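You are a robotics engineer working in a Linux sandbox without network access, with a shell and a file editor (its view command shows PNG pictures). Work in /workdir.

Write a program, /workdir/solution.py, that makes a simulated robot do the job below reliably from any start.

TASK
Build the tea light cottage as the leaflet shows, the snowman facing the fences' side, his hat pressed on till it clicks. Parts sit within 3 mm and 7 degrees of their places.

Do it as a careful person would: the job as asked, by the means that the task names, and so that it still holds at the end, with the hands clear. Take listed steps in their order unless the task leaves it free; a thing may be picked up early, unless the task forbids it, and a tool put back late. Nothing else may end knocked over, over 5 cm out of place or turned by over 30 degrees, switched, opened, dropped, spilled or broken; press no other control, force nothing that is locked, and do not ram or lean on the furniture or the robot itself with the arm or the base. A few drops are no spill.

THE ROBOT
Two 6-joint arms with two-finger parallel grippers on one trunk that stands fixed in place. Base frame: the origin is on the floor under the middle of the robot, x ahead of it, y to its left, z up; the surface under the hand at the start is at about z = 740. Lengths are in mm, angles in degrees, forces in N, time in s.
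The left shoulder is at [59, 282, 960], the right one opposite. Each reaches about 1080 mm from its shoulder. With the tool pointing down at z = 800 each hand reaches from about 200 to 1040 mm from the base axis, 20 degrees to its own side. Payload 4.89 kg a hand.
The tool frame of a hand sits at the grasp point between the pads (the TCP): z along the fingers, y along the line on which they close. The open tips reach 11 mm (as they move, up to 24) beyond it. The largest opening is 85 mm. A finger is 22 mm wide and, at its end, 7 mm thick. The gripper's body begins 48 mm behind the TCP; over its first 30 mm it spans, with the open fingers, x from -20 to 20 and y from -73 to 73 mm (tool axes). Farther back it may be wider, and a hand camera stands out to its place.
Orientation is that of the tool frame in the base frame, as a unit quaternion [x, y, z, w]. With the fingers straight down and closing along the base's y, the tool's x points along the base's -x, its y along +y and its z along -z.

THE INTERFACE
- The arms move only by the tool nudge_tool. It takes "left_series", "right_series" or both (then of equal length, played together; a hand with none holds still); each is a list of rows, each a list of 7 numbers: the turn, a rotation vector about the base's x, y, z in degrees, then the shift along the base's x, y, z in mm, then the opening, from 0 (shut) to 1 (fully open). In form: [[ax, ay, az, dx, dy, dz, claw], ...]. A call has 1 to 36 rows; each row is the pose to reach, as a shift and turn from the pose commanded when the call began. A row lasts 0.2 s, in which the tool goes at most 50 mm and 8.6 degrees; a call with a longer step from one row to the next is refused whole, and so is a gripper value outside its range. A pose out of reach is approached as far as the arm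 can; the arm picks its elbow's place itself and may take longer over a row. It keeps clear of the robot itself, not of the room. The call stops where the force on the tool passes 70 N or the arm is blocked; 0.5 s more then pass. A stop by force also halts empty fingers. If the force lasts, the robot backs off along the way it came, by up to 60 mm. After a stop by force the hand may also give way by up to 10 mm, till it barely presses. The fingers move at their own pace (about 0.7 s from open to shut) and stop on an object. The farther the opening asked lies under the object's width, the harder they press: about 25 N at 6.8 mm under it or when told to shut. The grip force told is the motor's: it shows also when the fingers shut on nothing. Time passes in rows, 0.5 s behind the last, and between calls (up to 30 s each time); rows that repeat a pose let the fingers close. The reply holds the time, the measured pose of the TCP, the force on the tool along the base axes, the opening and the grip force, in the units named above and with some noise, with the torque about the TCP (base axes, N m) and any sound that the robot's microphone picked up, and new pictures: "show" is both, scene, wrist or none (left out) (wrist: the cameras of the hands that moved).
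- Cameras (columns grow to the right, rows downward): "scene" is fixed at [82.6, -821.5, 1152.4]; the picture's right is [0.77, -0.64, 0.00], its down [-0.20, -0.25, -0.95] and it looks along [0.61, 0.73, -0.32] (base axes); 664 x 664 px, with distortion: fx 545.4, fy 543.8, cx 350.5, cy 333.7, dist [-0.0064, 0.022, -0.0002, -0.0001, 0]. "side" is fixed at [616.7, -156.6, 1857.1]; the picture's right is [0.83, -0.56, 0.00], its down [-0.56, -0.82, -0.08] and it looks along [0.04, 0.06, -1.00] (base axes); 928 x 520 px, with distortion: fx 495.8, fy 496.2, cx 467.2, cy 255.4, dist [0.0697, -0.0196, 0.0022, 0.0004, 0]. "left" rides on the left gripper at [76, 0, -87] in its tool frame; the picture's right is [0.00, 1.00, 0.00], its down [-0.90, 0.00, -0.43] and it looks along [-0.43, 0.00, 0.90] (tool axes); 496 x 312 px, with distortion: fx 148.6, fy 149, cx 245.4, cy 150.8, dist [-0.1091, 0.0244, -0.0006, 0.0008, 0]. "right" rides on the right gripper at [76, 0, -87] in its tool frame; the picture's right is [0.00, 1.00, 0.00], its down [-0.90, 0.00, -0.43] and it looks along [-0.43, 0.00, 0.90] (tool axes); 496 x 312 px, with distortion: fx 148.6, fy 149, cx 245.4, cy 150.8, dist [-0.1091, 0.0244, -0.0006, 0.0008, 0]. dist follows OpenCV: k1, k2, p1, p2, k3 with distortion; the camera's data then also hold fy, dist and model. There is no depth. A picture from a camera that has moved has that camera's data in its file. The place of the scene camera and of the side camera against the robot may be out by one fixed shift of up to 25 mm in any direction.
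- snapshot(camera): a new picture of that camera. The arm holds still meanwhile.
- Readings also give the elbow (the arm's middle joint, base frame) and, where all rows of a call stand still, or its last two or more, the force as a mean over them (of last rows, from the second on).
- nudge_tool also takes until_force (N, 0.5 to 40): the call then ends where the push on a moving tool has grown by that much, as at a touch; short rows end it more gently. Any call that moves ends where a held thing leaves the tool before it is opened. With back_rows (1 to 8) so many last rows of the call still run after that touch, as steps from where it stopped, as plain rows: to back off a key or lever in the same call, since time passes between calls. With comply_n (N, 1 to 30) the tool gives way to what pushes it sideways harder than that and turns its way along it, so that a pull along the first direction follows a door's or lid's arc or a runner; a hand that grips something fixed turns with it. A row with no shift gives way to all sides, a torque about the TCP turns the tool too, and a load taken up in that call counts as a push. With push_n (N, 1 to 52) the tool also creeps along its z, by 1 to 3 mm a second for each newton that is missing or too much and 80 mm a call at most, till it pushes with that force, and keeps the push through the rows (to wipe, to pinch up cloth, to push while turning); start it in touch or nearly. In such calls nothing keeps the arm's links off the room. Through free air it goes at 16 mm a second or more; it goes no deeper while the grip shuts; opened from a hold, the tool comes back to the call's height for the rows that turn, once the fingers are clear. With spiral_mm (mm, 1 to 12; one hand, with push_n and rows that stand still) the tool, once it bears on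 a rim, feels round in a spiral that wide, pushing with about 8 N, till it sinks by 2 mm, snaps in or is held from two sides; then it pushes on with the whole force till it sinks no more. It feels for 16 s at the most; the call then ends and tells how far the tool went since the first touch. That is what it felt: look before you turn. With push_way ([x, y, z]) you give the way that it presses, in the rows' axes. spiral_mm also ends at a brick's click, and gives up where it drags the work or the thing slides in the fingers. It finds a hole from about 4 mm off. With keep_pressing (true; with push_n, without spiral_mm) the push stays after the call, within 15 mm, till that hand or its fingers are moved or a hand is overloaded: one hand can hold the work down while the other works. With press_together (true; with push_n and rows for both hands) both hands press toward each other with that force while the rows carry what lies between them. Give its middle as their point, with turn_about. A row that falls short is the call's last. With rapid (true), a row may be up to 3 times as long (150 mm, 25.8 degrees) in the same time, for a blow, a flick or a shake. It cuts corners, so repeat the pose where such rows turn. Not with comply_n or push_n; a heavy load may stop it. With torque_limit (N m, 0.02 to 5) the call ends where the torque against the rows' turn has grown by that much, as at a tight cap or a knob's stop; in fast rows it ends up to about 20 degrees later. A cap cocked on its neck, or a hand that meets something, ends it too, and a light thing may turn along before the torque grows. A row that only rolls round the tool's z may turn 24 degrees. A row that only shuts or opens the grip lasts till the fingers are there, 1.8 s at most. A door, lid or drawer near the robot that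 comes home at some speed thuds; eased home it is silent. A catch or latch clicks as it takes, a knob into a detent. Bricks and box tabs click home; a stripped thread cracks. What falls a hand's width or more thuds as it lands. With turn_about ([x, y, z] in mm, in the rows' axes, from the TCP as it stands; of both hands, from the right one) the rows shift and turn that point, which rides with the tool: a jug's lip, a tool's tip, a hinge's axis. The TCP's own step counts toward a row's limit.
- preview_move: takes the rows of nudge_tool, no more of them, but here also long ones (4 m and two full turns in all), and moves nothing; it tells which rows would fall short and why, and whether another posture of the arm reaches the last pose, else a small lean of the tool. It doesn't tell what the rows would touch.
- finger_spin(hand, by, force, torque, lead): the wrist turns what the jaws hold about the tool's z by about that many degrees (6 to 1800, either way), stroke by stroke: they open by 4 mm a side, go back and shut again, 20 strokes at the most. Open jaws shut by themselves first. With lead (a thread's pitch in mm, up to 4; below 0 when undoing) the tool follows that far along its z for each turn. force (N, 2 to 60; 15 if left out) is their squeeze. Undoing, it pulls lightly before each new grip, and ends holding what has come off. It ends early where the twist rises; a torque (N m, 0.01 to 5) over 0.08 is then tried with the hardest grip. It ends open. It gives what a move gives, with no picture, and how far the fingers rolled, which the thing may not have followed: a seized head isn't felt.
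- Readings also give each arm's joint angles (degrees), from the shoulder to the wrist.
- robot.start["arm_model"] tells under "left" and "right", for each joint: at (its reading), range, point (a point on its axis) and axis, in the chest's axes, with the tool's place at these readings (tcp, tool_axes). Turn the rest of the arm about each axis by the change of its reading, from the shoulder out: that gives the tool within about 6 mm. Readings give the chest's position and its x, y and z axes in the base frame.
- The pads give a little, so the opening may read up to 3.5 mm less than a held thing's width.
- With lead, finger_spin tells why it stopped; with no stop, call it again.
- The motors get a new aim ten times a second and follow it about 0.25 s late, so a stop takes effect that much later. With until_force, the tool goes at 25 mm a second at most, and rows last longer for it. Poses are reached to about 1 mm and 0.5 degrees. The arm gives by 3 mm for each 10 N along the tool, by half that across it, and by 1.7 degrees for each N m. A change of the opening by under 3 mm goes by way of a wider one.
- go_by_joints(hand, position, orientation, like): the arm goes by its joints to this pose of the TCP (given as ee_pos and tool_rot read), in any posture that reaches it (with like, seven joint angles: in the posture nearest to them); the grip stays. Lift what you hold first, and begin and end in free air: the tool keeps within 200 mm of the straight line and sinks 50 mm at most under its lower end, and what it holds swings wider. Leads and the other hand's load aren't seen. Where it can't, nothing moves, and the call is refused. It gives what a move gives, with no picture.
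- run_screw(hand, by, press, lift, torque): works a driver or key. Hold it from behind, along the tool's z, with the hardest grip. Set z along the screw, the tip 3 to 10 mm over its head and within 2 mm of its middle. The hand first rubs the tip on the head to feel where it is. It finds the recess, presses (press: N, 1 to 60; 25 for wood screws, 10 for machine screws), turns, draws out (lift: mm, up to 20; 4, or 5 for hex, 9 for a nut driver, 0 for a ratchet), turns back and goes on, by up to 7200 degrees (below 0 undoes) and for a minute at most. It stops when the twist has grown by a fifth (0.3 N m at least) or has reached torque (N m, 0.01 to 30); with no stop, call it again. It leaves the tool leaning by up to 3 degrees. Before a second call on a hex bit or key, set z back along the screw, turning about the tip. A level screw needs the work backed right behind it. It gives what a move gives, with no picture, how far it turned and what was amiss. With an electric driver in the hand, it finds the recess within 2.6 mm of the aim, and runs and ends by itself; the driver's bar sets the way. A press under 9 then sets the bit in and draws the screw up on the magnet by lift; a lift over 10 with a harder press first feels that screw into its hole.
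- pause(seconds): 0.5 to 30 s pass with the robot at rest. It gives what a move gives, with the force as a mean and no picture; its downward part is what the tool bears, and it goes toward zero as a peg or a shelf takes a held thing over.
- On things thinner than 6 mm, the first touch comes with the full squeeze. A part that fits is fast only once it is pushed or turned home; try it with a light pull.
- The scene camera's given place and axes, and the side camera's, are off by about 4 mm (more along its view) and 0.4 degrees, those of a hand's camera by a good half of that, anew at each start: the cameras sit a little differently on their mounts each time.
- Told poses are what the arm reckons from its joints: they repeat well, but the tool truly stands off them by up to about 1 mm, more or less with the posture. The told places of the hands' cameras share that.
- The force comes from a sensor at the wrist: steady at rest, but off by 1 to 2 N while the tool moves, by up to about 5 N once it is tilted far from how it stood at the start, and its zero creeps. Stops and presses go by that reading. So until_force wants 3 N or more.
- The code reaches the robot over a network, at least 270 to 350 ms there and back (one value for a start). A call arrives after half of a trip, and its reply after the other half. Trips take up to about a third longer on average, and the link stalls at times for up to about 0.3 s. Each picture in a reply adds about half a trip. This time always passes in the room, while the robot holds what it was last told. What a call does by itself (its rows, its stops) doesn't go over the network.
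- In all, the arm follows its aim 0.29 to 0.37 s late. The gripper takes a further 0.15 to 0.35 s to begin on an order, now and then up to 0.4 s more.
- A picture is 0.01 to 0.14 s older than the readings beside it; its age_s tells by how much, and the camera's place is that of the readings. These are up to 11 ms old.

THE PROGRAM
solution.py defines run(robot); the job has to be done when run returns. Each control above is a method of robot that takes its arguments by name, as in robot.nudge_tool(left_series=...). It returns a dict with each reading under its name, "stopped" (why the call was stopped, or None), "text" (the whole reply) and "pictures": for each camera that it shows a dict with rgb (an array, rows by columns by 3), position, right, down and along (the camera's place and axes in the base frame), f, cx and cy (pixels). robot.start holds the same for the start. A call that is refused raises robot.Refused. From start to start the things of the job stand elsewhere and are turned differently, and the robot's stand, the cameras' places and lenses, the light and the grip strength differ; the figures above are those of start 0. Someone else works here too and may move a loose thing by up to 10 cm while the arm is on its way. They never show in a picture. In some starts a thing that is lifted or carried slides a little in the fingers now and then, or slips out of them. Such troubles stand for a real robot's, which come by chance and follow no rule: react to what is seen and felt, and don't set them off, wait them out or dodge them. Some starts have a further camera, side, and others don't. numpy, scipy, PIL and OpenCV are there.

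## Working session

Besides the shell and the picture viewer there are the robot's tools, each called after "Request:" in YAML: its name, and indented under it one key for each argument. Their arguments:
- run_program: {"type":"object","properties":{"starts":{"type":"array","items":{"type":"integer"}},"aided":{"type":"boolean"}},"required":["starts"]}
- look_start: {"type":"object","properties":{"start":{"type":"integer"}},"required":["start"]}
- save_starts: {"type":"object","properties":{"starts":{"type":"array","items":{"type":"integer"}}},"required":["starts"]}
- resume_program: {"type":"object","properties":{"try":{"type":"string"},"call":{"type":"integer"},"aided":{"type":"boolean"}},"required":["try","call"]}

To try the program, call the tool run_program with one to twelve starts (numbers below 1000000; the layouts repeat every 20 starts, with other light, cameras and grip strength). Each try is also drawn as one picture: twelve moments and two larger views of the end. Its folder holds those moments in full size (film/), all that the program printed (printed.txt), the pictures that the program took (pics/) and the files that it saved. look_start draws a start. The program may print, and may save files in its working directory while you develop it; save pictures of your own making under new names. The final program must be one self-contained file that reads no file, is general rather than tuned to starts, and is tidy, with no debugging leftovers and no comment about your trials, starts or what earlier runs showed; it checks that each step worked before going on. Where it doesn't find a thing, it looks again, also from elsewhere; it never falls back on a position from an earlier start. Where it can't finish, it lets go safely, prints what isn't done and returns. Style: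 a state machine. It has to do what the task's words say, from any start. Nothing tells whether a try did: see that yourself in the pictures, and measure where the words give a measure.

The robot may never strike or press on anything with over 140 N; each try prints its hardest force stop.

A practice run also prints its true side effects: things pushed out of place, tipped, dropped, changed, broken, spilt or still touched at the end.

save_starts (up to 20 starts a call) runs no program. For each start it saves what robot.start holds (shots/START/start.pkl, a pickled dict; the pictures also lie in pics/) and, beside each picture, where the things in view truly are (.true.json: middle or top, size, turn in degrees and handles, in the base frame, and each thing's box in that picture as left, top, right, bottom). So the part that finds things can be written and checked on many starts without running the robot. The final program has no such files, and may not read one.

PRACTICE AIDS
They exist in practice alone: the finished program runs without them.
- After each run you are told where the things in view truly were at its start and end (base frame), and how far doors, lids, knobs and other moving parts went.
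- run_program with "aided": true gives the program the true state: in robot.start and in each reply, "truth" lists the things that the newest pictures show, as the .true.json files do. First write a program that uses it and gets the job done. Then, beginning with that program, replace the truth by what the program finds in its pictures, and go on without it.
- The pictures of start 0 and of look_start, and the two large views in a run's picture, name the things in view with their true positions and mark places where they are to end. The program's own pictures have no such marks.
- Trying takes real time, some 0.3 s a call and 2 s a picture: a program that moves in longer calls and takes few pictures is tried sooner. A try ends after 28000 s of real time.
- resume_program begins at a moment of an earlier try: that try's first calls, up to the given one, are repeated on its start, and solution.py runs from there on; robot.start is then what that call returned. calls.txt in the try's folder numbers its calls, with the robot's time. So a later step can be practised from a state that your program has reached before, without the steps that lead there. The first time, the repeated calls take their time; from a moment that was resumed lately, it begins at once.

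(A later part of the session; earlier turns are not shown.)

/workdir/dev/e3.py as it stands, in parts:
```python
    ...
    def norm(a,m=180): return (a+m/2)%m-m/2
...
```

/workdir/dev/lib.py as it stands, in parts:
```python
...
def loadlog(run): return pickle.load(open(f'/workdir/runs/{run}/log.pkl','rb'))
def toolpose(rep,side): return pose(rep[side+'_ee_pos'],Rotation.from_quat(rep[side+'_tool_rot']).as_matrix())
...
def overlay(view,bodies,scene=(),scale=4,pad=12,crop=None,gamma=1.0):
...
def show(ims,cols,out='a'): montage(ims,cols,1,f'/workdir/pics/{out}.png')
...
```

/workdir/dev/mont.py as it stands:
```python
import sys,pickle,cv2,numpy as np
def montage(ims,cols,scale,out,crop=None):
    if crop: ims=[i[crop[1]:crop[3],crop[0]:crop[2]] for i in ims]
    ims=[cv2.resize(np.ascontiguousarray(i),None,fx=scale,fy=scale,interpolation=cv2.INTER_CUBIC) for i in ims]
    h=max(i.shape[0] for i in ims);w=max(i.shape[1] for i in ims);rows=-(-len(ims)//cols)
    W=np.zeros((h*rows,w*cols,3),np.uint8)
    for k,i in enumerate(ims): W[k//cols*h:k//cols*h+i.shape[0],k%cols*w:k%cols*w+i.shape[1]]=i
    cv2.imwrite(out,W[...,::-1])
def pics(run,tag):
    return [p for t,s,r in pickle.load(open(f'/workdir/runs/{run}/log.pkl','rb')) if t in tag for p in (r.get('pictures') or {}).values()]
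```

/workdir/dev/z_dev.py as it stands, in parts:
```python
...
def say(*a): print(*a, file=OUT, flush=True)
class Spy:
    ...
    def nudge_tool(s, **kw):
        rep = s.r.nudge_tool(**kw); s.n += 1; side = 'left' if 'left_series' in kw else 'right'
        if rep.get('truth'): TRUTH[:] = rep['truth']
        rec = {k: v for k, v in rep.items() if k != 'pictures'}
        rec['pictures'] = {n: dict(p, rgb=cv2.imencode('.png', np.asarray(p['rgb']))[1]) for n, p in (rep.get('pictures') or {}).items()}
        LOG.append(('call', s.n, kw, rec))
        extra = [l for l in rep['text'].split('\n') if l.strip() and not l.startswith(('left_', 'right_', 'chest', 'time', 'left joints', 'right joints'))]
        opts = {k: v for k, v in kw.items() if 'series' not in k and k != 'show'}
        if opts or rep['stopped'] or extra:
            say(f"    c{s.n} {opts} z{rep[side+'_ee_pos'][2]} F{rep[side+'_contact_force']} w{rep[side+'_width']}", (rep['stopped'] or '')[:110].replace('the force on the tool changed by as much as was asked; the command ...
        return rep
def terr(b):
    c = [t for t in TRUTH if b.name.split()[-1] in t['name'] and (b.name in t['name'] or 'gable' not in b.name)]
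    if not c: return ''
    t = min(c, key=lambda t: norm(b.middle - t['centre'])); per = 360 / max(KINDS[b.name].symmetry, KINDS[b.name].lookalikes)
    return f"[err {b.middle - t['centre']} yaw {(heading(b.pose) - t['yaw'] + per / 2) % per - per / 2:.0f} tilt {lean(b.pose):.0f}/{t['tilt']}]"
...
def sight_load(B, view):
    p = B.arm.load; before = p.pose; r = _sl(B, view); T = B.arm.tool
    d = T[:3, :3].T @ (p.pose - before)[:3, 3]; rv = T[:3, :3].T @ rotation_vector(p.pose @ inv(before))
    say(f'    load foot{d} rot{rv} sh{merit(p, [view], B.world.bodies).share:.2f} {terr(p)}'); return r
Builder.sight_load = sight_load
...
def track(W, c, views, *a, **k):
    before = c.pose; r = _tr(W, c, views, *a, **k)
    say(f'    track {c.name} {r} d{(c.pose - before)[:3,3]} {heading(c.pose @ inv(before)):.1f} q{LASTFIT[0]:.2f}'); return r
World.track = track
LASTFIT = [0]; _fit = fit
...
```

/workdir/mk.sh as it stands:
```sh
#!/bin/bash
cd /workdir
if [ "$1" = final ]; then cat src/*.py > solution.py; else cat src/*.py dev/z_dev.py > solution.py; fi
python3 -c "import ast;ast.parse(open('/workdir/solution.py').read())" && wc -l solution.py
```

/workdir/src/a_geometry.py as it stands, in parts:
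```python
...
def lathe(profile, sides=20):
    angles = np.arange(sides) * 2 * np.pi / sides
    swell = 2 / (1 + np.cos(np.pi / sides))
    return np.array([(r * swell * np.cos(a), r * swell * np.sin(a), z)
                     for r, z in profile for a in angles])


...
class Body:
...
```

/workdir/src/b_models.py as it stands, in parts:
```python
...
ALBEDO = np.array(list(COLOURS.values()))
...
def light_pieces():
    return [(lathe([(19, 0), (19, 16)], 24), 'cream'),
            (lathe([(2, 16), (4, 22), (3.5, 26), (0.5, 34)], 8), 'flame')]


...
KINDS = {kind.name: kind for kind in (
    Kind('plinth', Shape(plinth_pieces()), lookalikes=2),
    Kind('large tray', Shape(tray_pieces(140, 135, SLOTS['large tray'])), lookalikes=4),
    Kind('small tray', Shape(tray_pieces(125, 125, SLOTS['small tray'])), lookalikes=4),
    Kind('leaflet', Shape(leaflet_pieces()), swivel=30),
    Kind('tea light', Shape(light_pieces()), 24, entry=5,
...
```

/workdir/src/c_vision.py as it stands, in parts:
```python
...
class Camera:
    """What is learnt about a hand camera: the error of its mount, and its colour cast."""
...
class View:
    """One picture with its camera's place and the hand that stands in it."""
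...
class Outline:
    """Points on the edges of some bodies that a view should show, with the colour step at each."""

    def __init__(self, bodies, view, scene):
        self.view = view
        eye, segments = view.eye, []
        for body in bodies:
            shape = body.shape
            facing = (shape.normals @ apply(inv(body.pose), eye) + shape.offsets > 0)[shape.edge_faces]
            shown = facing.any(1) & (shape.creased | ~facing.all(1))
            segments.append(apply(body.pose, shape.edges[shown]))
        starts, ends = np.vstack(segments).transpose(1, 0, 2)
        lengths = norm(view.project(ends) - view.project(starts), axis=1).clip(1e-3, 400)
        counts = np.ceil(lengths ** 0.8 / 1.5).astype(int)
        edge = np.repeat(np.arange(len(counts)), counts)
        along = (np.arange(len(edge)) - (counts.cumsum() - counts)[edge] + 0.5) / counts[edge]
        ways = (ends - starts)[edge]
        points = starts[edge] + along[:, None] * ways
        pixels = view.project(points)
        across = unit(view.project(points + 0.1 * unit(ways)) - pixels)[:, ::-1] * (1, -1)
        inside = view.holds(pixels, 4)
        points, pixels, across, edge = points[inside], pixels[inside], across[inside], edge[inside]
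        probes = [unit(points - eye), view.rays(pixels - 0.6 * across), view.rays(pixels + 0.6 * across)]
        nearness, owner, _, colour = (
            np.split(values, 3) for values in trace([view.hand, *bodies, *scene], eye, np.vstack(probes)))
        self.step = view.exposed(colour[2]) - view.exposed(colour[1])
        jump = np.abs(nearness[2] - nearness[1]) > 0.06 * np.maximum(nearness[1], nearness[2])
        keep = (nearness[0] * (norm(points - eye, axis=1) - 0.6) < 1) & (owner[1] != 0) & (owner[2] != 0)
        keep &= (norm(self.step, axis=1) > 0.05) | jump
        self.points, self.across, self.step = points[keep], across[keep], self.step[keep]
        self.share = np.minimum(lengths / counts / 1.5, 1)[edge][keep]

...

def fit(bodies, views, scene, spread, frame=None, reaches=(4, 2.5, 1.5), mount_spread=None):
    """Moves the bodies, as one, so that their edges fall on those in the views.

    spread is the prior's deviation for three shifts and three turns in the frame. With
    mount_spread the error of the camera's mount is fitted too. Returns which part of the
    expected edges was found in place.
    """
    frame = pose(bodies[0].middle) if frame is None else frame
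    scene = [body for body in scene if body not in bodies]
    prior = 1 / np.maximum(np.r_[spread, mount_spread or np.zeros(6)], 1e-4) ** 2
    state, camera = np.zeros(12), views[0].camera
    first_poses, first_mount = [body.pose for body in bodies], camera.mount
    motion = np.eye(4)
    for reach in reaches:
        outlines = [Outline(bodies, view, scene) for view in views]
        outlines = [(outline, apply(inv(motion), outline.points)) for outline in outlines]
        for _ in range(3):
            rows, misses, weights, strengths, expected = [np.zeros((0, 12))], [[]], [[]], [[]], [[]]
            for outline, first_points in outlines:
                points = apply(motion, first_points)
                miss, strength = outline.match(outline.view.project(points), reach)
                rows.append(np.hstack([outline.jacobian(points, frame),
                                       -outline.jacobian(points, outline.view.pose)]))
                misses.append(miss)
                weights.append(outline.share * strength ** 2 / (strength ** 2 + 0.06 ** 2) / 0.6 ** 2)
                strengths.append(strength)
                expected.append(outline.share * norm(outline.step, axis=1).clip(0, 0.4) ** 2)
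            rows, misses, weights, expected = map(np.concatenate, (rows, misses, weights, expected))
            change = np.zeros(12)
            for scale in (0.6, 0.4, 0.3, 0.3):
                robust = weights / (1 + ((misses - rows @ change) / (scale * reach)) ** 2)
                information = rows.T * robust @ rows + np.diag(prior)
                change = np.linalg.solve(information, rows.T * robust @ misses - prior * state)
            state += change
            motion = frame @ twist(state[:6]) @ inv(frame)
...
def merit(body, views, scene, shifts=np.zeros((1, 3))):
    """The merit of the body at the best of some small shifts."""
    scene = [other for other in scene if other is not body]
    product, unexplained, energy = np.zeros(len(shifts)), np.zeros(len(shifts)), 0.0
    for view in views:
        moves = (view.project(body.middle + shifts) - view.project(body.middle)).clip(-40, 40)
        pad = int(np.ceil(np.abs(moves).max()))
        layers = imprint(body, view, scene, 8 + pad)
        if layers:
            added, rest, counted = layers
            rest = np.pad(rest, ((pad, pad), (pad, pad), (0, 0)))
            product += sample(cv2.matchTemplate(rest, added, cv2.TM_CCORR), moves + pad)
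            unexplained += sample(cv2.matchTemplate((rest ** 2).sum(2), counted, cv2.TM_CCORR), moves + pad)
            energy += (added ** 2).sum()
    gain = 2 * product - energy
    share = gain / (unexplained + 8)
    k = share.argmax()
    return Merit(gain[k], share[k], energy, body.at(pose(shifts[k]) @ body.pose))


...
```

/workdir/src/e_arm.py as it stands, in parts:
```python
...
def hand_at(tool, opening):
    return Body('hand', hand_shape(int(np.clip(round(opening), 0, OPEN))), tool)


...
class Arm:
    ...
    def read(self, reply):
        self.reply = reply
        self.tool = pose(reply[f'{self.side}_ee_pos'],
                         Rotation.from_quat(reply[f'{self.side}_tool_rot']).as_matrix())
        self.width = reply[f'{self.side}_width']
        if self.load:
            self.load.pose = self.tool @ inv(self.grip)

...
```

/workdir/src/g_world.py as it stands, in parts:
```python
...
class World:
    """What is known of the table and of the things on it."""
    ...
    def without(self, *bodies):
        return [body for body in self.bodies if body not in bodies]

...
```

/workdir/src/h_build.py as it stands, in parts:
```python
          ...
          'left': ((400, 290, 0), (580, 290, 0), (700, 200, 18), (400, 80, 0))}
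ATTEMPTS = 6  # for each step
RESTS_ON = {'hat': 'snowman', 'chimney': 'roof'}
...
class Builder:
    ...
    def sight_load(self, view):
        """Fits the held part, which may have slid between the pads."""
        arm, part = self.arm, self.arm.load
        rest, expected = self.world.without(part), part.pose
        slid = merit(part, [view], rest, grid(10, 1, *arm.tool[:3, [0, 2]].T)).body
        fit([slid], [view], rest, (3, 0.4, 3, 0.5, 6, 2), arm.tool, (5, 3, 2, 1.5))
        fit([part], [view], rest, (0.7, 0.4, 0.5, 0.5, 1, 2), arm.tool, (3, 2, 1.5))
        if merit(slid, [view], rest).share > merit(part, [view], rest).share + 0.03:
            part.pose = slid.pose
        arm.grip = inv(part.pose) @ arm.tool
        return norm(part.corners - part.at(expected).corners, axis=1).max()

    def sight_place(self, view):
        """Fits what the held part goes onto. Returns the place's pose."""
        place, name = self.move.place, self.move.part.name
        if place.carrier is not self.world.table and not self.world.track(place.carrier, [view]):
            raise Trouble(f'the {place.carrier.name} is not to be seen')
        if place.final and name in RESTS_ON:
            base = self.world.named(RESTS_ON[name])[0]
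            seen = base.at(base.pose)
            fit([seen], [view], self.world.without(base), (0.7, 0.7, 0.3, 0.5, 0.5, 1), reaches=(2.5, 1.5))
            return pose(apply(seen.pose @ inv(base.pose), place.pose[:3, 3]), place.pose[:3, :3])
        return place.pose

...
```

```bash
cd /workdir; head -70 runs/008_start0/dev.txt | cut -c1-220; tail -1 runs/008_start0/dev.txt; sed -n 22,50p runs/008_start4/dev.txt | cut -c1-220
```

```text
    best large tray sh0.77 g5460 [ 713.4 -334.5  756. ] l0 4s
    best small tray sh0.90 g11054 [662.3 265.2 756. ] l0 4s
    best plinth sh0.40 g344 [608.6   7.1 760. ] l0 5s
    best roof sh0.71 g1048 [ 757.2 -460.1  801.4] l7 3s
    best leaflet sh0.16 g390 [870.9 -91.1 740. ] l0 4s
    track large tray True d[-2.1 -1.  -0.1] 0.4 q0.82
    track small tray True d[3.6 0.4 0.2] -0.1 q0.82
    best chimney sh0.84 g193 [ 527.3 -423.5  740. ] l0 4s
    best hat sh0.88 g124 [ 669.9 -133.1  740. ] l0 3s
    best tea light sh0.60 g52 [ 761.7 -173.4  740. ] l0 3s
    best snowman sh0.42 g21 [ 524.  -272.8  740. ] l0 4s
c21 survey->CHOOSE 39s    large tray [ 711.3 -335.5  755.9] 0 l0 
   small tray [665.9 265.6 756.2] -95 l0 
   plinth [609.2   9.5 760. ] -9 l0 [err [ 0.2 -0.5  0.5] yaw 0 tilt 0/0]
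   roof [ 757.2 -460.1  801.4] 91 l7 [err [ 4.1 -0.4 -3.8] yaw -0 tilt 7/7]
   leaflet [870.9 -91.1 740. ] -1 l0 
   chimney [ 527.3 -423.5  740. ] -5 l0 [err [ 0.3 -0.5  0.5] yaw -1 tilt 0/0]
   hat [ 669.9 -133.1  740. ] 54 l0 
   tea light [ 761.7 -173.4  740. ] 12 l0 [err [ 0.7 -0.4  0. ] yaw -6 tilt 0/0]
   snowman [ 524.  -272.8  740. ] 143 l0 
[array([-0.6, -0.7, -5.4, -0.2,  0. ,  0. ]), array([ 1.1,  1.2,  6.9,  0. , -0.2, -0.1])]
c21 choose->LOOK 1s === 0 tea light right cost 2.0 final True
    settle tea light sh0.48 [ 761.3 -173.2  740.6] 17 l0
    best tea light sh0.48 g35 [ 761.3 -173.   740. ] l0 1s
    settle tea light sh0.48 [ 761.3 -173.1  740.4] 159 l0
c23 look->PICK 2s [ 761.3 -173.2  740.6] l0 [err [ 0.3 -0.2  0.6] yaw -1 tilt 0/0] slant 0 w38
    c26 {'until_force': 6} z774.6 F[0.2, -0.1, -0.1] w50.1  
c28 pick->CARRY 0s w 37.2
    load foot[ 0.3  0.2 -0.1] rot[-0.  -0.3 -0.1] sh0.55 [err [ 0.5 -0.7  0.8] yaw -1 tilt 1/0]
    track plinth True d[-0.4 -0.1  0.3] 0.0 q0.82
    load foot[ 8.8 -0.6 -9.4] rot[ 0.2  7.4 -1.8] sh0.51 [err [ 3.  -6.8  9.6] yaw 1 tilt 7/0]
    track plinth True d[ 0.4 -0.1 -0.1] -0.0 q0.82
    c32 {'until_force': 7} z799.0 F[-0.3, -0.5, 1.5] w37.2 stopped in row 6 (right hand): F-STOP l stopped in row 6 (right hand): the force on the tool changed by as much as was asked; the commanded pose now lies on the 
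c33 seat->ALIGN 0s height 13.3 side [0.4 0. ]
    load foot[-0.3 -0.4  0.2] rot[ 0.1 -0.5 -1. ] sh0.54 [err [ 3.2 -6.4  8.4] yaw 2 tilt 1/7]
    track plinth True d[-0.2 -0.1  0. ] 0.0 q0.73
    c36 {'until_force': 7} z799.1 F[-0.1, -0.3, 1.3] w37.2 stopped in row 6 (right hand): F-STOP l stopped in row 6 (right hand): the force on the tool changed by as much as was asked; the commanded pose now lies on the 
    c37 {'push_n': 8, 'spiral_mm': 3, 'push_way': [0, 0, -1]} z799.0 F[0.5, 1.9, 6.1] w37.2  the right tool went since the first touch: [2.2, -1.5, -0.1]
    c38 {'until_force': 7} z799.2 F[-0.5, 0.1, 0.7] w37.2 stopped in row 6 (right hand): F-STOP l stopped in row 6 (right hand): the force on the tool changed by as much as was asked; the commanded pose now lies on the r
c39 seat->ALIGN 0s height 13.5 side [-0.4 -0.7]
    load foot[ 0.3 -0.1  0.1] rot[ 0.2  2.  -0.5] sh0.51 [err [ 3.4 -6.8  8.4] yaw 3 tilt 2/1]
    track plinth True d[-0.1  0.1  0.1] -0.0 q0.73
    c42 {'until_force': 7} z798.9 F[1.0, 0.0, 1.2] w37.2 stopped in row 6 (right hand): F-STOP l stopped in row 6 (right hand): the force on the tool changed by as much as was asked; the commanded pose now lies on the ro
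    c43 {'push_n': 8, 'spiral_mm': 4, 'push_way': [0, 0, -1]} z796.1 F[-0.7, -0.1, 0.1] w37.2 stopped in row 2 (right hand): it sank and bears again, or is held from two the right tool went since the first touch: [1.4, -
    c44 {'until_force': 7} z794.8 F[-0.9, 1.9, -0.3] w37.2 stopped in row 7 (right hand): F-STOP l stopped in row 7 (right hand): the force on the tool changed by as much as was asked; the commanded pose now lies on the 
c45 seat->ALIGN 0s height 10.4 side [1.  0.6]
    load foot[-2.6  0.2  2.5] rot[ 0.2 -0.4 -0.5] sh0.43 [err [ 1.9 -5.1  6. ] yaw 2 tilt 1/3]
    track plinth True d[-2.5 -0.9 -0. ] 0.3 q0.81
    c48 {'until_force': 7} z798.8 F[-0.1, -0.1, 1.3] w37.2 stopped in row 7 (right hand): F-STOP l stopped in row 7 (right hand): the force on the tool changed by as much as was asked; the commanded pose now lies on the 
    c49 {'push_n': 8, 'spiral_mm': 5, 'push_way': [0, 0, -1]} z793.7 F[0.2, 0.0, 1.3] w37.2 stopped in row 2 (right hand): it sank and bears again, or is held from two the right tool went since the first touch: [-0.5, -6
    c50 {'until_force': 7} z793.7 F[-0.1, -0.3, 1.1] w37.2 stopped in row 6 (right hand): F-STOP l stopped in row 6 (right hand): the force on the tool changed by as much as was asked; the commanded pose now lies on the 
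c51 recover->CARRY 0s the tea light does not go into its place
    load foot[ 0.6 -0.1  0.3] rot[ 0.   0.7 -0.3] sh0.58 [err [ 2.4 -5.4  5.7] yaw 2 tilt 1/0]
    track plinth True d[-0.8 -1.4 -0.1] 0.1 q0.79
    load foot[-0.5 -0.   0.1] rot[ 0.1  0.  -0.6] sh0.50 [err [ 2.2 -4.2  5.7] yaw 2 tilt 0/1]
    track plinth True d[-0.1  0.1  0.3] -0.0 q0.72
    c55 {'until_force': 7} z798.7 F[-0.1, 0.4, 1.3] w37.2 stopped in row 6 (right hand): F-STOP l stopped in row 6 (right hand): the force on the tool changed by as much as was asked; the commanded pose now lies on the r
    c56 {'push_n': 8, 'spiral_mm': 6, 'push_way': [0, 0, -1]} z793.5 F[-0.5, -0.4, 1.9] w37.2 stopped in row 2 (right hand): it sank and bears again, or is held from two the right tool went since the first touch: [0.3, -
    c57 {'until_force': 7} z793.5 F[0.4, -0.3, 0.8] w37.2 stopped in row 6 (right hand): F-STOP l stopped in row 6 (right hand): the force on the tool changed by as much as was asked; the commanded pose now lies on the r
c58 recover->CARRY 0s the tea light does not go into its place
    load foot[ 0.4 -0.   0.2] rot[-0.1  0.6  0. ] sh0.59 [err [ 2.4 -5.1  5.1] yaw 2 tilt 1/1]
    track plinth True d[ 0.3  0.  -0.2] 0.0 q0.80
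    load foot[-0.6 -0.1  0.1] rot[ 0.   0.2 -0.6] sh0.48 [err [ 2.4 -4.8  4.9] yaw 3 tilt 0/1]
    track plinth True d[-0.3 -0.   0. ] -0.0 q0.72
    c62 {'until_force': 7} z798.5 F[-0.3, -0.1, 1.4] w37.2 stopped in row 7 (right hand): F-STOP l stopped in row 7 (right hand): the force on the tool changed by as much as was asked; the commanded pose now lies on the 
    c63 {'push_n': 8, 'spiral_mm': 7, 'push_way': [0, 0, -1]} z793.3 F[-0.1, -0.9, 1.9] w37.2 stopped in row 2 (right hand): it sank and bears again, or is held from two the right tool went since the first touch: [1.4, -
    c64 {'until_force': 7} z793.3 F[0.2, 0.3, 1.5] w37.2 stopped in row 6 (right hand): F-STOP l stopped in row 6 (right hand): the force on the tool changed by as much as was asked; the commanded pose now lies on the ro
c65 recover->CARRY 0s the tea light does not go into its place
    load foot[0.  0.5 0.2] rot[-0.1  0.4  0.5] sh0.57 [err [ 2.2 -4.3  4.2] yaw 2 tilt 0/0]
    track plinth True d[ 0.1 -0.5  0.1] -0.1 q0.78
real 559s cpu 46s
c21 choose->LOOK 1s === 0 tea light right cost 1.9 final True
    settle tea light sh0.59 [500.7 -83.7 740.2] -13 l0
    best tea light sh0.59 g20 [500.6 -83.6 740. ] l0 1s
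    settle tea light sh0.59 [500.6 -83.7 740.2] -71 l0
c23 look->PICK 2s [500.7 -83.7 740.2] l0 [err [1.7 0.3 0.2] yaw 4 tilt 0/0] slant 0 w38
    c26 {'until_force': 6} z773.8 F[-0.4, 0.2, -0.1] w49.9  
c28 pick->CARRY 0s w 37.1
    load foot[-0.2 -0.8 -0. ] rot[ 0.4 -0.7 -0. ] sh0.56 [err [ 1.5  0.1 -0. ] yaw 5 tilt 1/0]
    track plinth True d[-0.3  0.2 -0. ] 0.0 q0.84
    load foot[ 11.8   0.1 -13.4] rot[ 0.   0.1 -0.1] sh0.56 [err [ 7.4 -9.8 13.8] yaw 5 tilt 1/1]
    track plinth True d[-0.1  0.3 -0. ] -0.0 q0.83
    c32 {'until_force': 7} z799.0 F[0.0, -0.3, 0.4] w37.1 stopped in row 6 (right hand): F-STOP l stopped in row 6 (right hand): the force on the tool changed by as much as was asked; the commanded pose now lies on the r
c33 seat->ALIGN 0s height 18.5 side [0.9 0.6]
    load foot[-0.4  0.3 -0.2] rot[-0.   0.1  0.5] sh0.57 [err [ 6.7 -9.1 13.7] yaw 5 tilt 1/0]
    track plinth True d[-0. -0. -0.] 0.0 q0.70
    c36 {'until_force': 7} z798.9 F[0.3, -0.5, 0.5] w37.1 stopped in row 6 (right hand): F-STOP l stopped in row 6 (right hand): the force on the tool changed by as much as was asked; the commanded pose now lies on the r
    c37 {'push_n': 8, 'spiral_mm': 3, 'push_way': [0, 0, -1]} z799.0 F[1.6, 1.4, 7.6] w37.1  the right tool went since the first touch: [0.5, -2.9, -0.1]
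    c38 {'until_force': 7} z799.1 F[0.2, 0.5, 1.3] w37.1 stopped in row 6 (right hand): F-STOP l stopped in row 6 (right hand): the force on the tool changed by as much as was asked; the commanded pose now lies on the ro
c39 seat->ALIGN 0s height 18.7 side [-0.6 -0.6]
    load foot[ 0.3 -0.1 -0.1] rot[ 0.2 -0.5  0.1] sh0.53 [err [ 7.  -9.5 13.7] yaw 5 tilt 0/1]
    track plinth True d[-0.4 -0.1  0.1] -0.0 q0.71
    c42 {'until_force': 7} z799.3 F[0.0, 0.0, 1.2] w37.1 stopped in row 6 (right hand): F-STOP l stopped in row 6 (right hand): the force on the tool changed by as much as was asked; the commanded pose now lies on the ro
    c43 {'push_n': 8, 'spiral_mm': 4, 'push_way': [0, 0, -1]} z798.9 F[-0.7, 0.5, 7.5] w37.1  the right tool went since the first touch: [0.3, 0.7, -0.1]
    c44 {'until_force': 7} z799.1 F[0.5, 0.2, 1.2] w37.1 stopped in row 6 (right hand): F-STOP l stopped in row 6 (right hand): the force on the tool changed by as much as was asked; the commanded pose now lies on the ro
c45 seat->ALIGN 0s height 18.8 side [ 0.5 -0.7]
    load foot[-0.1 -0.1  0. ] rot[ 0.1 -0.4  0.1] sh0.55 [err [ 7.5 -8.7 13.8] yaw 4 tilt 0/1]
    track plinth True d[ 0.3 -0.1 -0.2] -0.0 q0.69
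    c48 {'until_force': 7} z799.2 F[0.2, 0.2, 0.5] w37.1 stopped in row 6 (right hand): F-STOP l stopped in row 6 (right hand): the force on the tool changed by as much as was asked; the commanded pose now lies on the ro
    c49 {'push_n': 8, 'spiral_mm': 5, 'push_way': [0, 0, -1]} z799.0 F[-2.2, 0.9, 8.4] w37.1  the right tool went since the first touch: [2.7, 5.0, 0.0]
```

```bash
cd /workdir/dev; cat >> lib.py <<'E'
class Run:
    """replay helper for z_dev logs"""
    def __init__(s,name):
        s.L=loadlog(name); s.calls={n:(kw,r) for t,n,kw,r in s.L if t=='call'}; s.states=[(n,k,d) for t,n,k,d in s.L if t=='state']; s.start=s.L[0][3]
    def state(s,n):
        """latest snapshot before call n"""
        return [x for x in s.states if x[0]<n][-1][2]
    def world(s,n):
        d=s.state(n); W=World(); W.bodies+=[Body(nm,KINDS[nm].shape,p.copy()) for nm,p in d['bodies'][1:]]; W.area=d['area']
        W.seats={W.bodies[i]:(W.bodies[c],o) for i,(c,o) in d['seats'].items()}
        W.part=W.bodies[d['part']] if d['part'] is not None else None; W.d=d; return W
    def view(s,n,d=None):
        kw,r=s.calls[n]; side='left' if 'left_series' in kw else 'right'; p=dict(r['pictures'][side]); p['rgb']=cv2.imdecode(p['rgb'],1)
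        d=d or s.state(max(n,s.states[0][0]+1)); v=View(p,Camera(*d['cams'][side]),hand_at(toolpose(r,side),r[side+'_width'])); v.tool=toolpose(r,side); v.truth=r.get('truth'); return v
    def pics(s,a=0,b=10**6): return [n for n,(kw,r) in s.calls.items() if r['pictures'] and a<=n<=b]
E
cat > t19.py <<'E'
from lib import *
ims=[]
for name in ('008_start0','008_start4'):
    R=Run(name); d=R.state(29)
    for n in (23,29,30):
        v=R.view(n); W=R.world(max(n,24)); p=W.part
        if n>28: p.pose=v.tool@inv(d['grip'])
        ims.append(overlay(v,[p],W.bodies,scale=4,crop=(180,100,320,240)))
    ims.append(cv2.resize(v.rgb[100:240,180:320],None,fx=4,fy=4,interpolation=cv2.INTER_CUBIC))
show(ims,4)
E
python3 t19.py
```

```text
(no output)
```

View /workdir/pics/a.png

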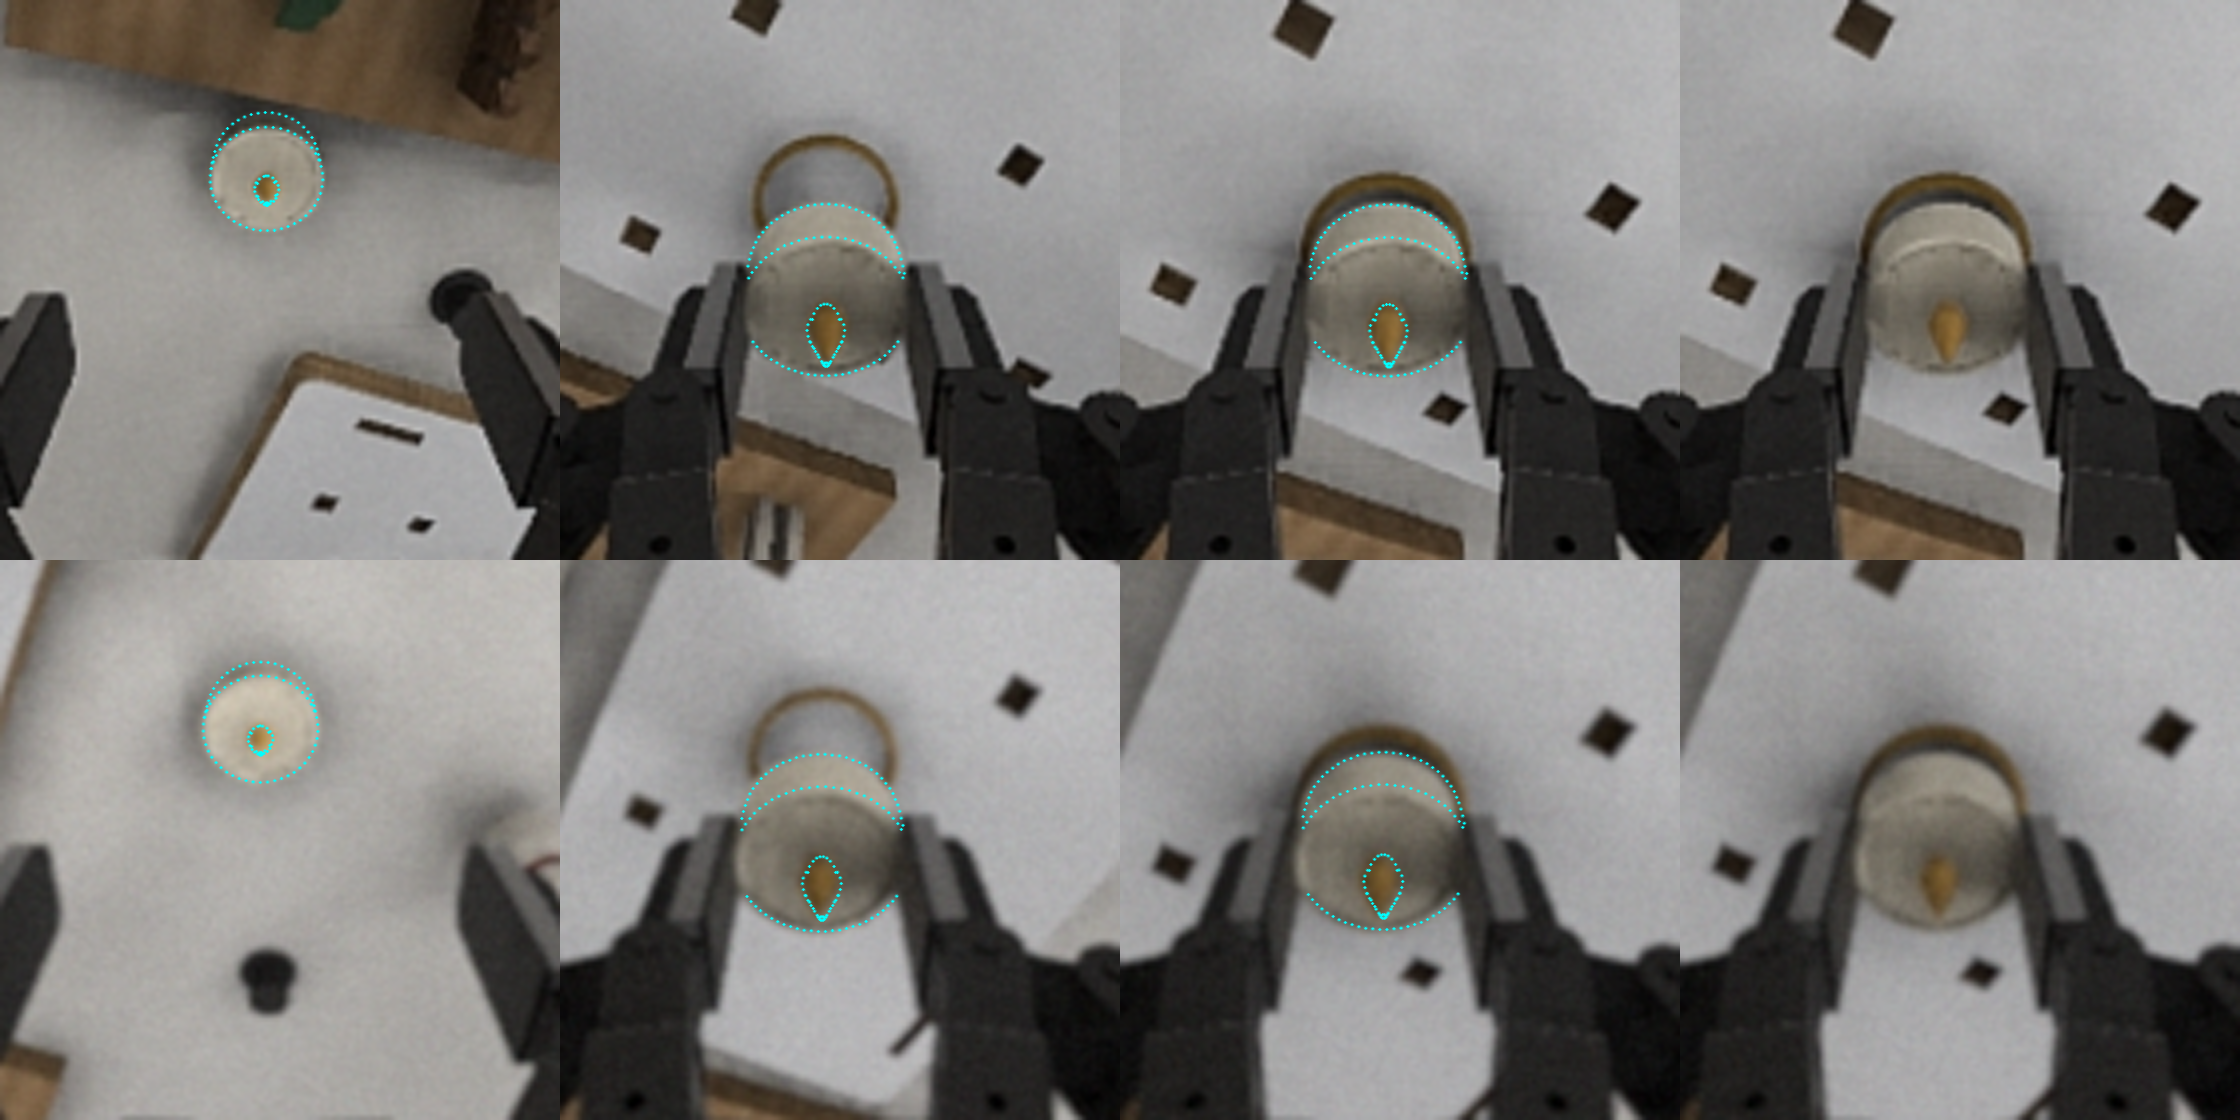

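```bash
cd /workdir; python3 - <<'E'
p='src/c_vision.py'; s=open(p).read()
s=s.replace("def __init__(self, bodies, view, scene):\n        self.view = view\n        eye","def __init__(self, bodies, view, scene, shadowed=False):\n        self.view = view\n        eye")
s=s.replace("        nearness, owner, _, colour = (\n","        nearness, owner, classes, colour = (\n")
s=s.replace("""        self.points, self.across, self.step = points[keep], across[keep], self.step[keep]
""","""        if shadowed:
            self.step = ALBEDO[classes[2]] - ALBEDO[classes[1]]
        self.points, self.across, self.step = points[keep], across[keep], self.step[keep]
""")
s=s.replace("reaches=(4, 2.5, 1.5), mount_spread=None):","reaches=(4, 2.5, 1.5), mount_spread=None, shadowed=False):")
s=s.replace("Outline(bodies, view, scene) for view in views]","Outline(bodies, view, scene, shadowed) for view in views]")
s=s.replace("    k = share.argmax()\n","    k = (share - 0.002 * norm(shifts, axis=1)).argmax()\n")
s=s.replace("norm(outline.step, axis=1).clip(0, 0.4) ** 2","norm(outline.step, axis=1).clip(0.2, 0.4) ** 2")
open(p,'w').write(s)
p='src/b_models.py'; s=open(p).read()
s=s.replace("""lathe([(19, 0), (19, 16)], 24), 'cream'),
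            (lathe([(2, 16), (4, 22), (3.5, 26), (0.5, 34)], 8), 'flame')]""","""lathe([(19, 0), (19, 15), (18, 16)], 24), 'cream'),
            (lathe([(2, 16), (3.5, 22), (3.1, 26), (0.5, 34)], 8), 'flame')]""")
open(p,'w').write(s)
p='src/h_build.py'; s=open(p).read()
a=s.index("        rest, expected = self.world.without(part), part.pose"); b=s.index("    def sight_place")
s=s[:a]+'''        fit([part], [view], self.world.bodies, (0.5, 0.4, 0.3, 0.5, 0.7, 2), arm.tool, (2.5, 1.5), shadowed=True)
        arm.grip = inv(part.pose) @ arm.tool

'''+s[b:]
s=s.replace("ATTEMPTS = 6 ","ATTEMPTS = 3 ")
open(p,'w').write(s)
p='dev/z_dev.py'; s=open(p).read()
s=s.replace("        rep = s.r.nudge_tool(**kw); s.n += 1;","        t = time.time(); rep = s.r.nudge_tool(**kw); rep['wall'] = time.time() - t; s.n += 1;")
s=s.replace("""'time', 'left joints', 'right joints'))]""","""'time', 'left joints', 'right joints', 'stopped in'))]""")
s=s.replace("""say(f"    c{s.n} {opts} z""","""say(f"    c{s.n} {list(opts.values())} z""")
s=s.replace("""(rep['stopped'] or '')[:110].replace('the force on the tool changed by as much as was asked; the commanded pose now','F-STOP')[:75]""","""'F-STOP' if 'as much as was asked' in (rep['stopped'] or '') else (rep['stopped'] or '')[:150]""")
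s=s.replace("""sh{merit(p, [view], B.world.bodies).share:.2f} {terr(p)}')""","""q{LASTFIT[0]:.2f} {terr(p)}')""")
s=s.replace("""say(f'    track {c.name} {r} d""","""(not r or norm((c.pose - before)[:3,3]) > 0.9 or LASTFIT[0] < 0.62) and say(f'    track {c.name} {r} d""")
open(p,'w').write(s)
E
./mk.sh
```

```text
1795 solution.py
```

Request:
run_program:
  starts: [0,4]
  aided: true

```text
start 0: the program ran to its end; ended at 284 s after 78 calls; force stops 0; side effects: cottage post0 is still touched; picture: runs/009_start0/film.png
truly, at the start (base frame, mm): cottage plinth middle [609.0, 10.0, 752.0], turned -9.0 degrees; battery tea light middle [761.0, -173.0, 757.0], turned -177.0 degrees; grooved corner post middle [595.0, 367.0, 789.0], turned -95.0 degrees; grooved corner post middle [589.0, 305.0, 789.0], turned -95.0 degrees; grooved corner post middle [583.0, 244.0, 789.0], turned -95.0 degrees; grooved corner post middle [578.0, 182.0, 789.0], turned -95.0 degrees; door gable middle [745.0, 199.0, 807.0], turned -95.0 degrees; window gable middle [756.0, 319.0, 807.0], turned -95.0 degrees; cottage side wall middle [670.0, 206.0, 785.0], turned -95.0 degrees; standing fir middle [826.0, -250.0, 796.0], turned -90.0 degrees; picket fence middle [706.0, -250.0, 768.0], turned -90.0 degrees; cottage side wall middle [682.0, 326.0, 785.0], turned -95.0 degrees; standing fir middle [766.0, -250.0, 796.0], turned -90.0 degrees; picket fence middle [651.0, -250.0, 768.0], turned -90.0 degrees; gingham roof middle [753.0, -458.0, 791.0], turned -89.0 degrees; red chimney middle [527.0, -423.0, 754.0], turned 86.0 degrees
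truly, at the end (base frame, mm): cottage plinth middle [609.0, 10.0, 752.0], turned -9.0 degrees; battery tea light middle [612.0, 31.0, 777.0], turned -172.0 degrees; grooved corner post middle [430.0, 290.0, 1012.0], turned -90.0 degrees; grooved corner post middle [589.0, 305.0, 789.0], turned -95.0 degrees; grooved corner post middle [583.0, 243.0, 789.0], turned -95.0 degrees; grooved corner post middle [578.0, 182.0, 789.0], turned -95.0 degrees; door gable middle [745.0, 199.0, 807.0], turned -95.0 degrees; window gable middle [756.0, 318.0, 807.0], turned -95.0 degrees; cottage side wall middle [670.0, 206.0, 785.0], turned -95.0 degrees; standing fir middle [826.0, -250.0, 796.0], turned -90.0 degrees; picket fence middle [706.0, -250.0, 768.0], turned -90.0 degrees; cottage side wall middle [682.0, 326.0, 785.0], turned -95.0 degrees; standing fir middle [766.0, -250.0, 796.0], turned -90.0 degrees; picket fence middle [651.0, -250.0, 768.0], turned -90.0 degrees; gingham roof middle [753.0, -458.0, 791.0], turned -89.0 degrees; red chimney middle [527.0, -423.0, 754.0], turned 86.0 degrees
Step 2: the post does not go into its place.
Step 2: the post does not go into its place.
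Step 2: the post does not go into its place.
Not done: post, post, post, post, window gable, door gable, side wall, side wall, snowman, hat, roof, chimney, fir, fir, fence, fence.

start 4: the program ran to its end; ended at 451 s after 142 calls; force stops 0; side effects: cottage back is still touched; picture: runs/009_start4/film.png
truly, at the start (base frame, mm): cottage plinth middle [665.0, -32.0, 752.0], turned -88.0 degrees; battery tea light middle [499.0, -84.0, 757.0], turned -2.0 degrees; grooved corner post middle [516.0, 346.0, 789.0], turned -84.0 degrees; grooved corner post middle [523.0, 284.0, 789.0], turned -84.0 degrees; grooved corner post middle [529.0, 223.0, 789.0], turned -84.0 degrees; grooved corner post middle [536.0, 161.0, 789.0], turned -84.0 degrees; door gable middle [696.0, 211.0, 807.0], turned -84.0 degrees; window gable middle [684.0, 330.0, 807.0], turned -84.0 degrees; cottage side wall middle [622.0, 203.0, 785.0], turned -84.0 degrees; standing fir middle [717.0, -254.0, 796.0], turned -91.0 degrees; picket fence middle [597.0, -252.0, 768.0], turned -91.0 degrees; cottage side wall middle [609.0, 322.0, 785.0], turned -84.0 degrees; standing fir middle [657.0, -253.0, 796.0], turned -91.0 degrees; picket fence middle [542.0, -251.0, 768.0], turned -91.0 degrees; gingham roof middle [633.0, -487.0, 791.0], turned -136.0 degrees; red chimney middle [397.0, -221.0, 754.0], turned 43.0 degrees
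truly, at the end (base frame, mm): cottage plinth middle [665.0, -32.0, 752.0], turned -88.0 degrees; battery tea light middle [687.0, -32.0, 777.0], turned -9.0 degrees; grooved corner post middle [645.0, 12.0, 792.0], turned -88.0 degrees; grooved corner post middle [649.0, -78.0, 792.0], turned 2.0 degrees; grooved corner post middle [728.0, -75.0, 792.0], turned 92.0 degrees; grooved corner post middle [725.0, 15.0, 792.0], turned -178.0 degrees; door gable middle [696.0, 211.0, 807.0], turned -84.0 degrees; window gable middle [436.0, 292.0, 971.0], turned 1.0 degrees; cottage side wall middle [622.0, 203.0, 785.0], turned -84.0 degrees; standing fir middle [717.0, -254.0, 796.0], turned -91.0 degrees; picket fence middle [597.0, -252.0, 768.0], turned -91.0 degrees; cottage side wall middle [609.0, 322.0, 785.0], turned -84.0 degrees; standing fir middle [657.0, -253.0, 796.0], turned -91.0 degrees; picket fence middle [542.0, -251.0, 768.0], turned -91.0 degrees; gingham roof middle [633.0, -487.0, 791.0], turned -136.0 degrees; red chimney middle [397.0, -221.0, 754.0], turned 43.0 degrees
Step 6: the window gable does not go into its place.
Step 6: the window gable does not go into its place.
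Step 6: the window gable does not go into its place.
Not done: window gable, door gable, side wall, side wall, snowman, hat, roof, chimney, fir, fir, fence, fence.
```

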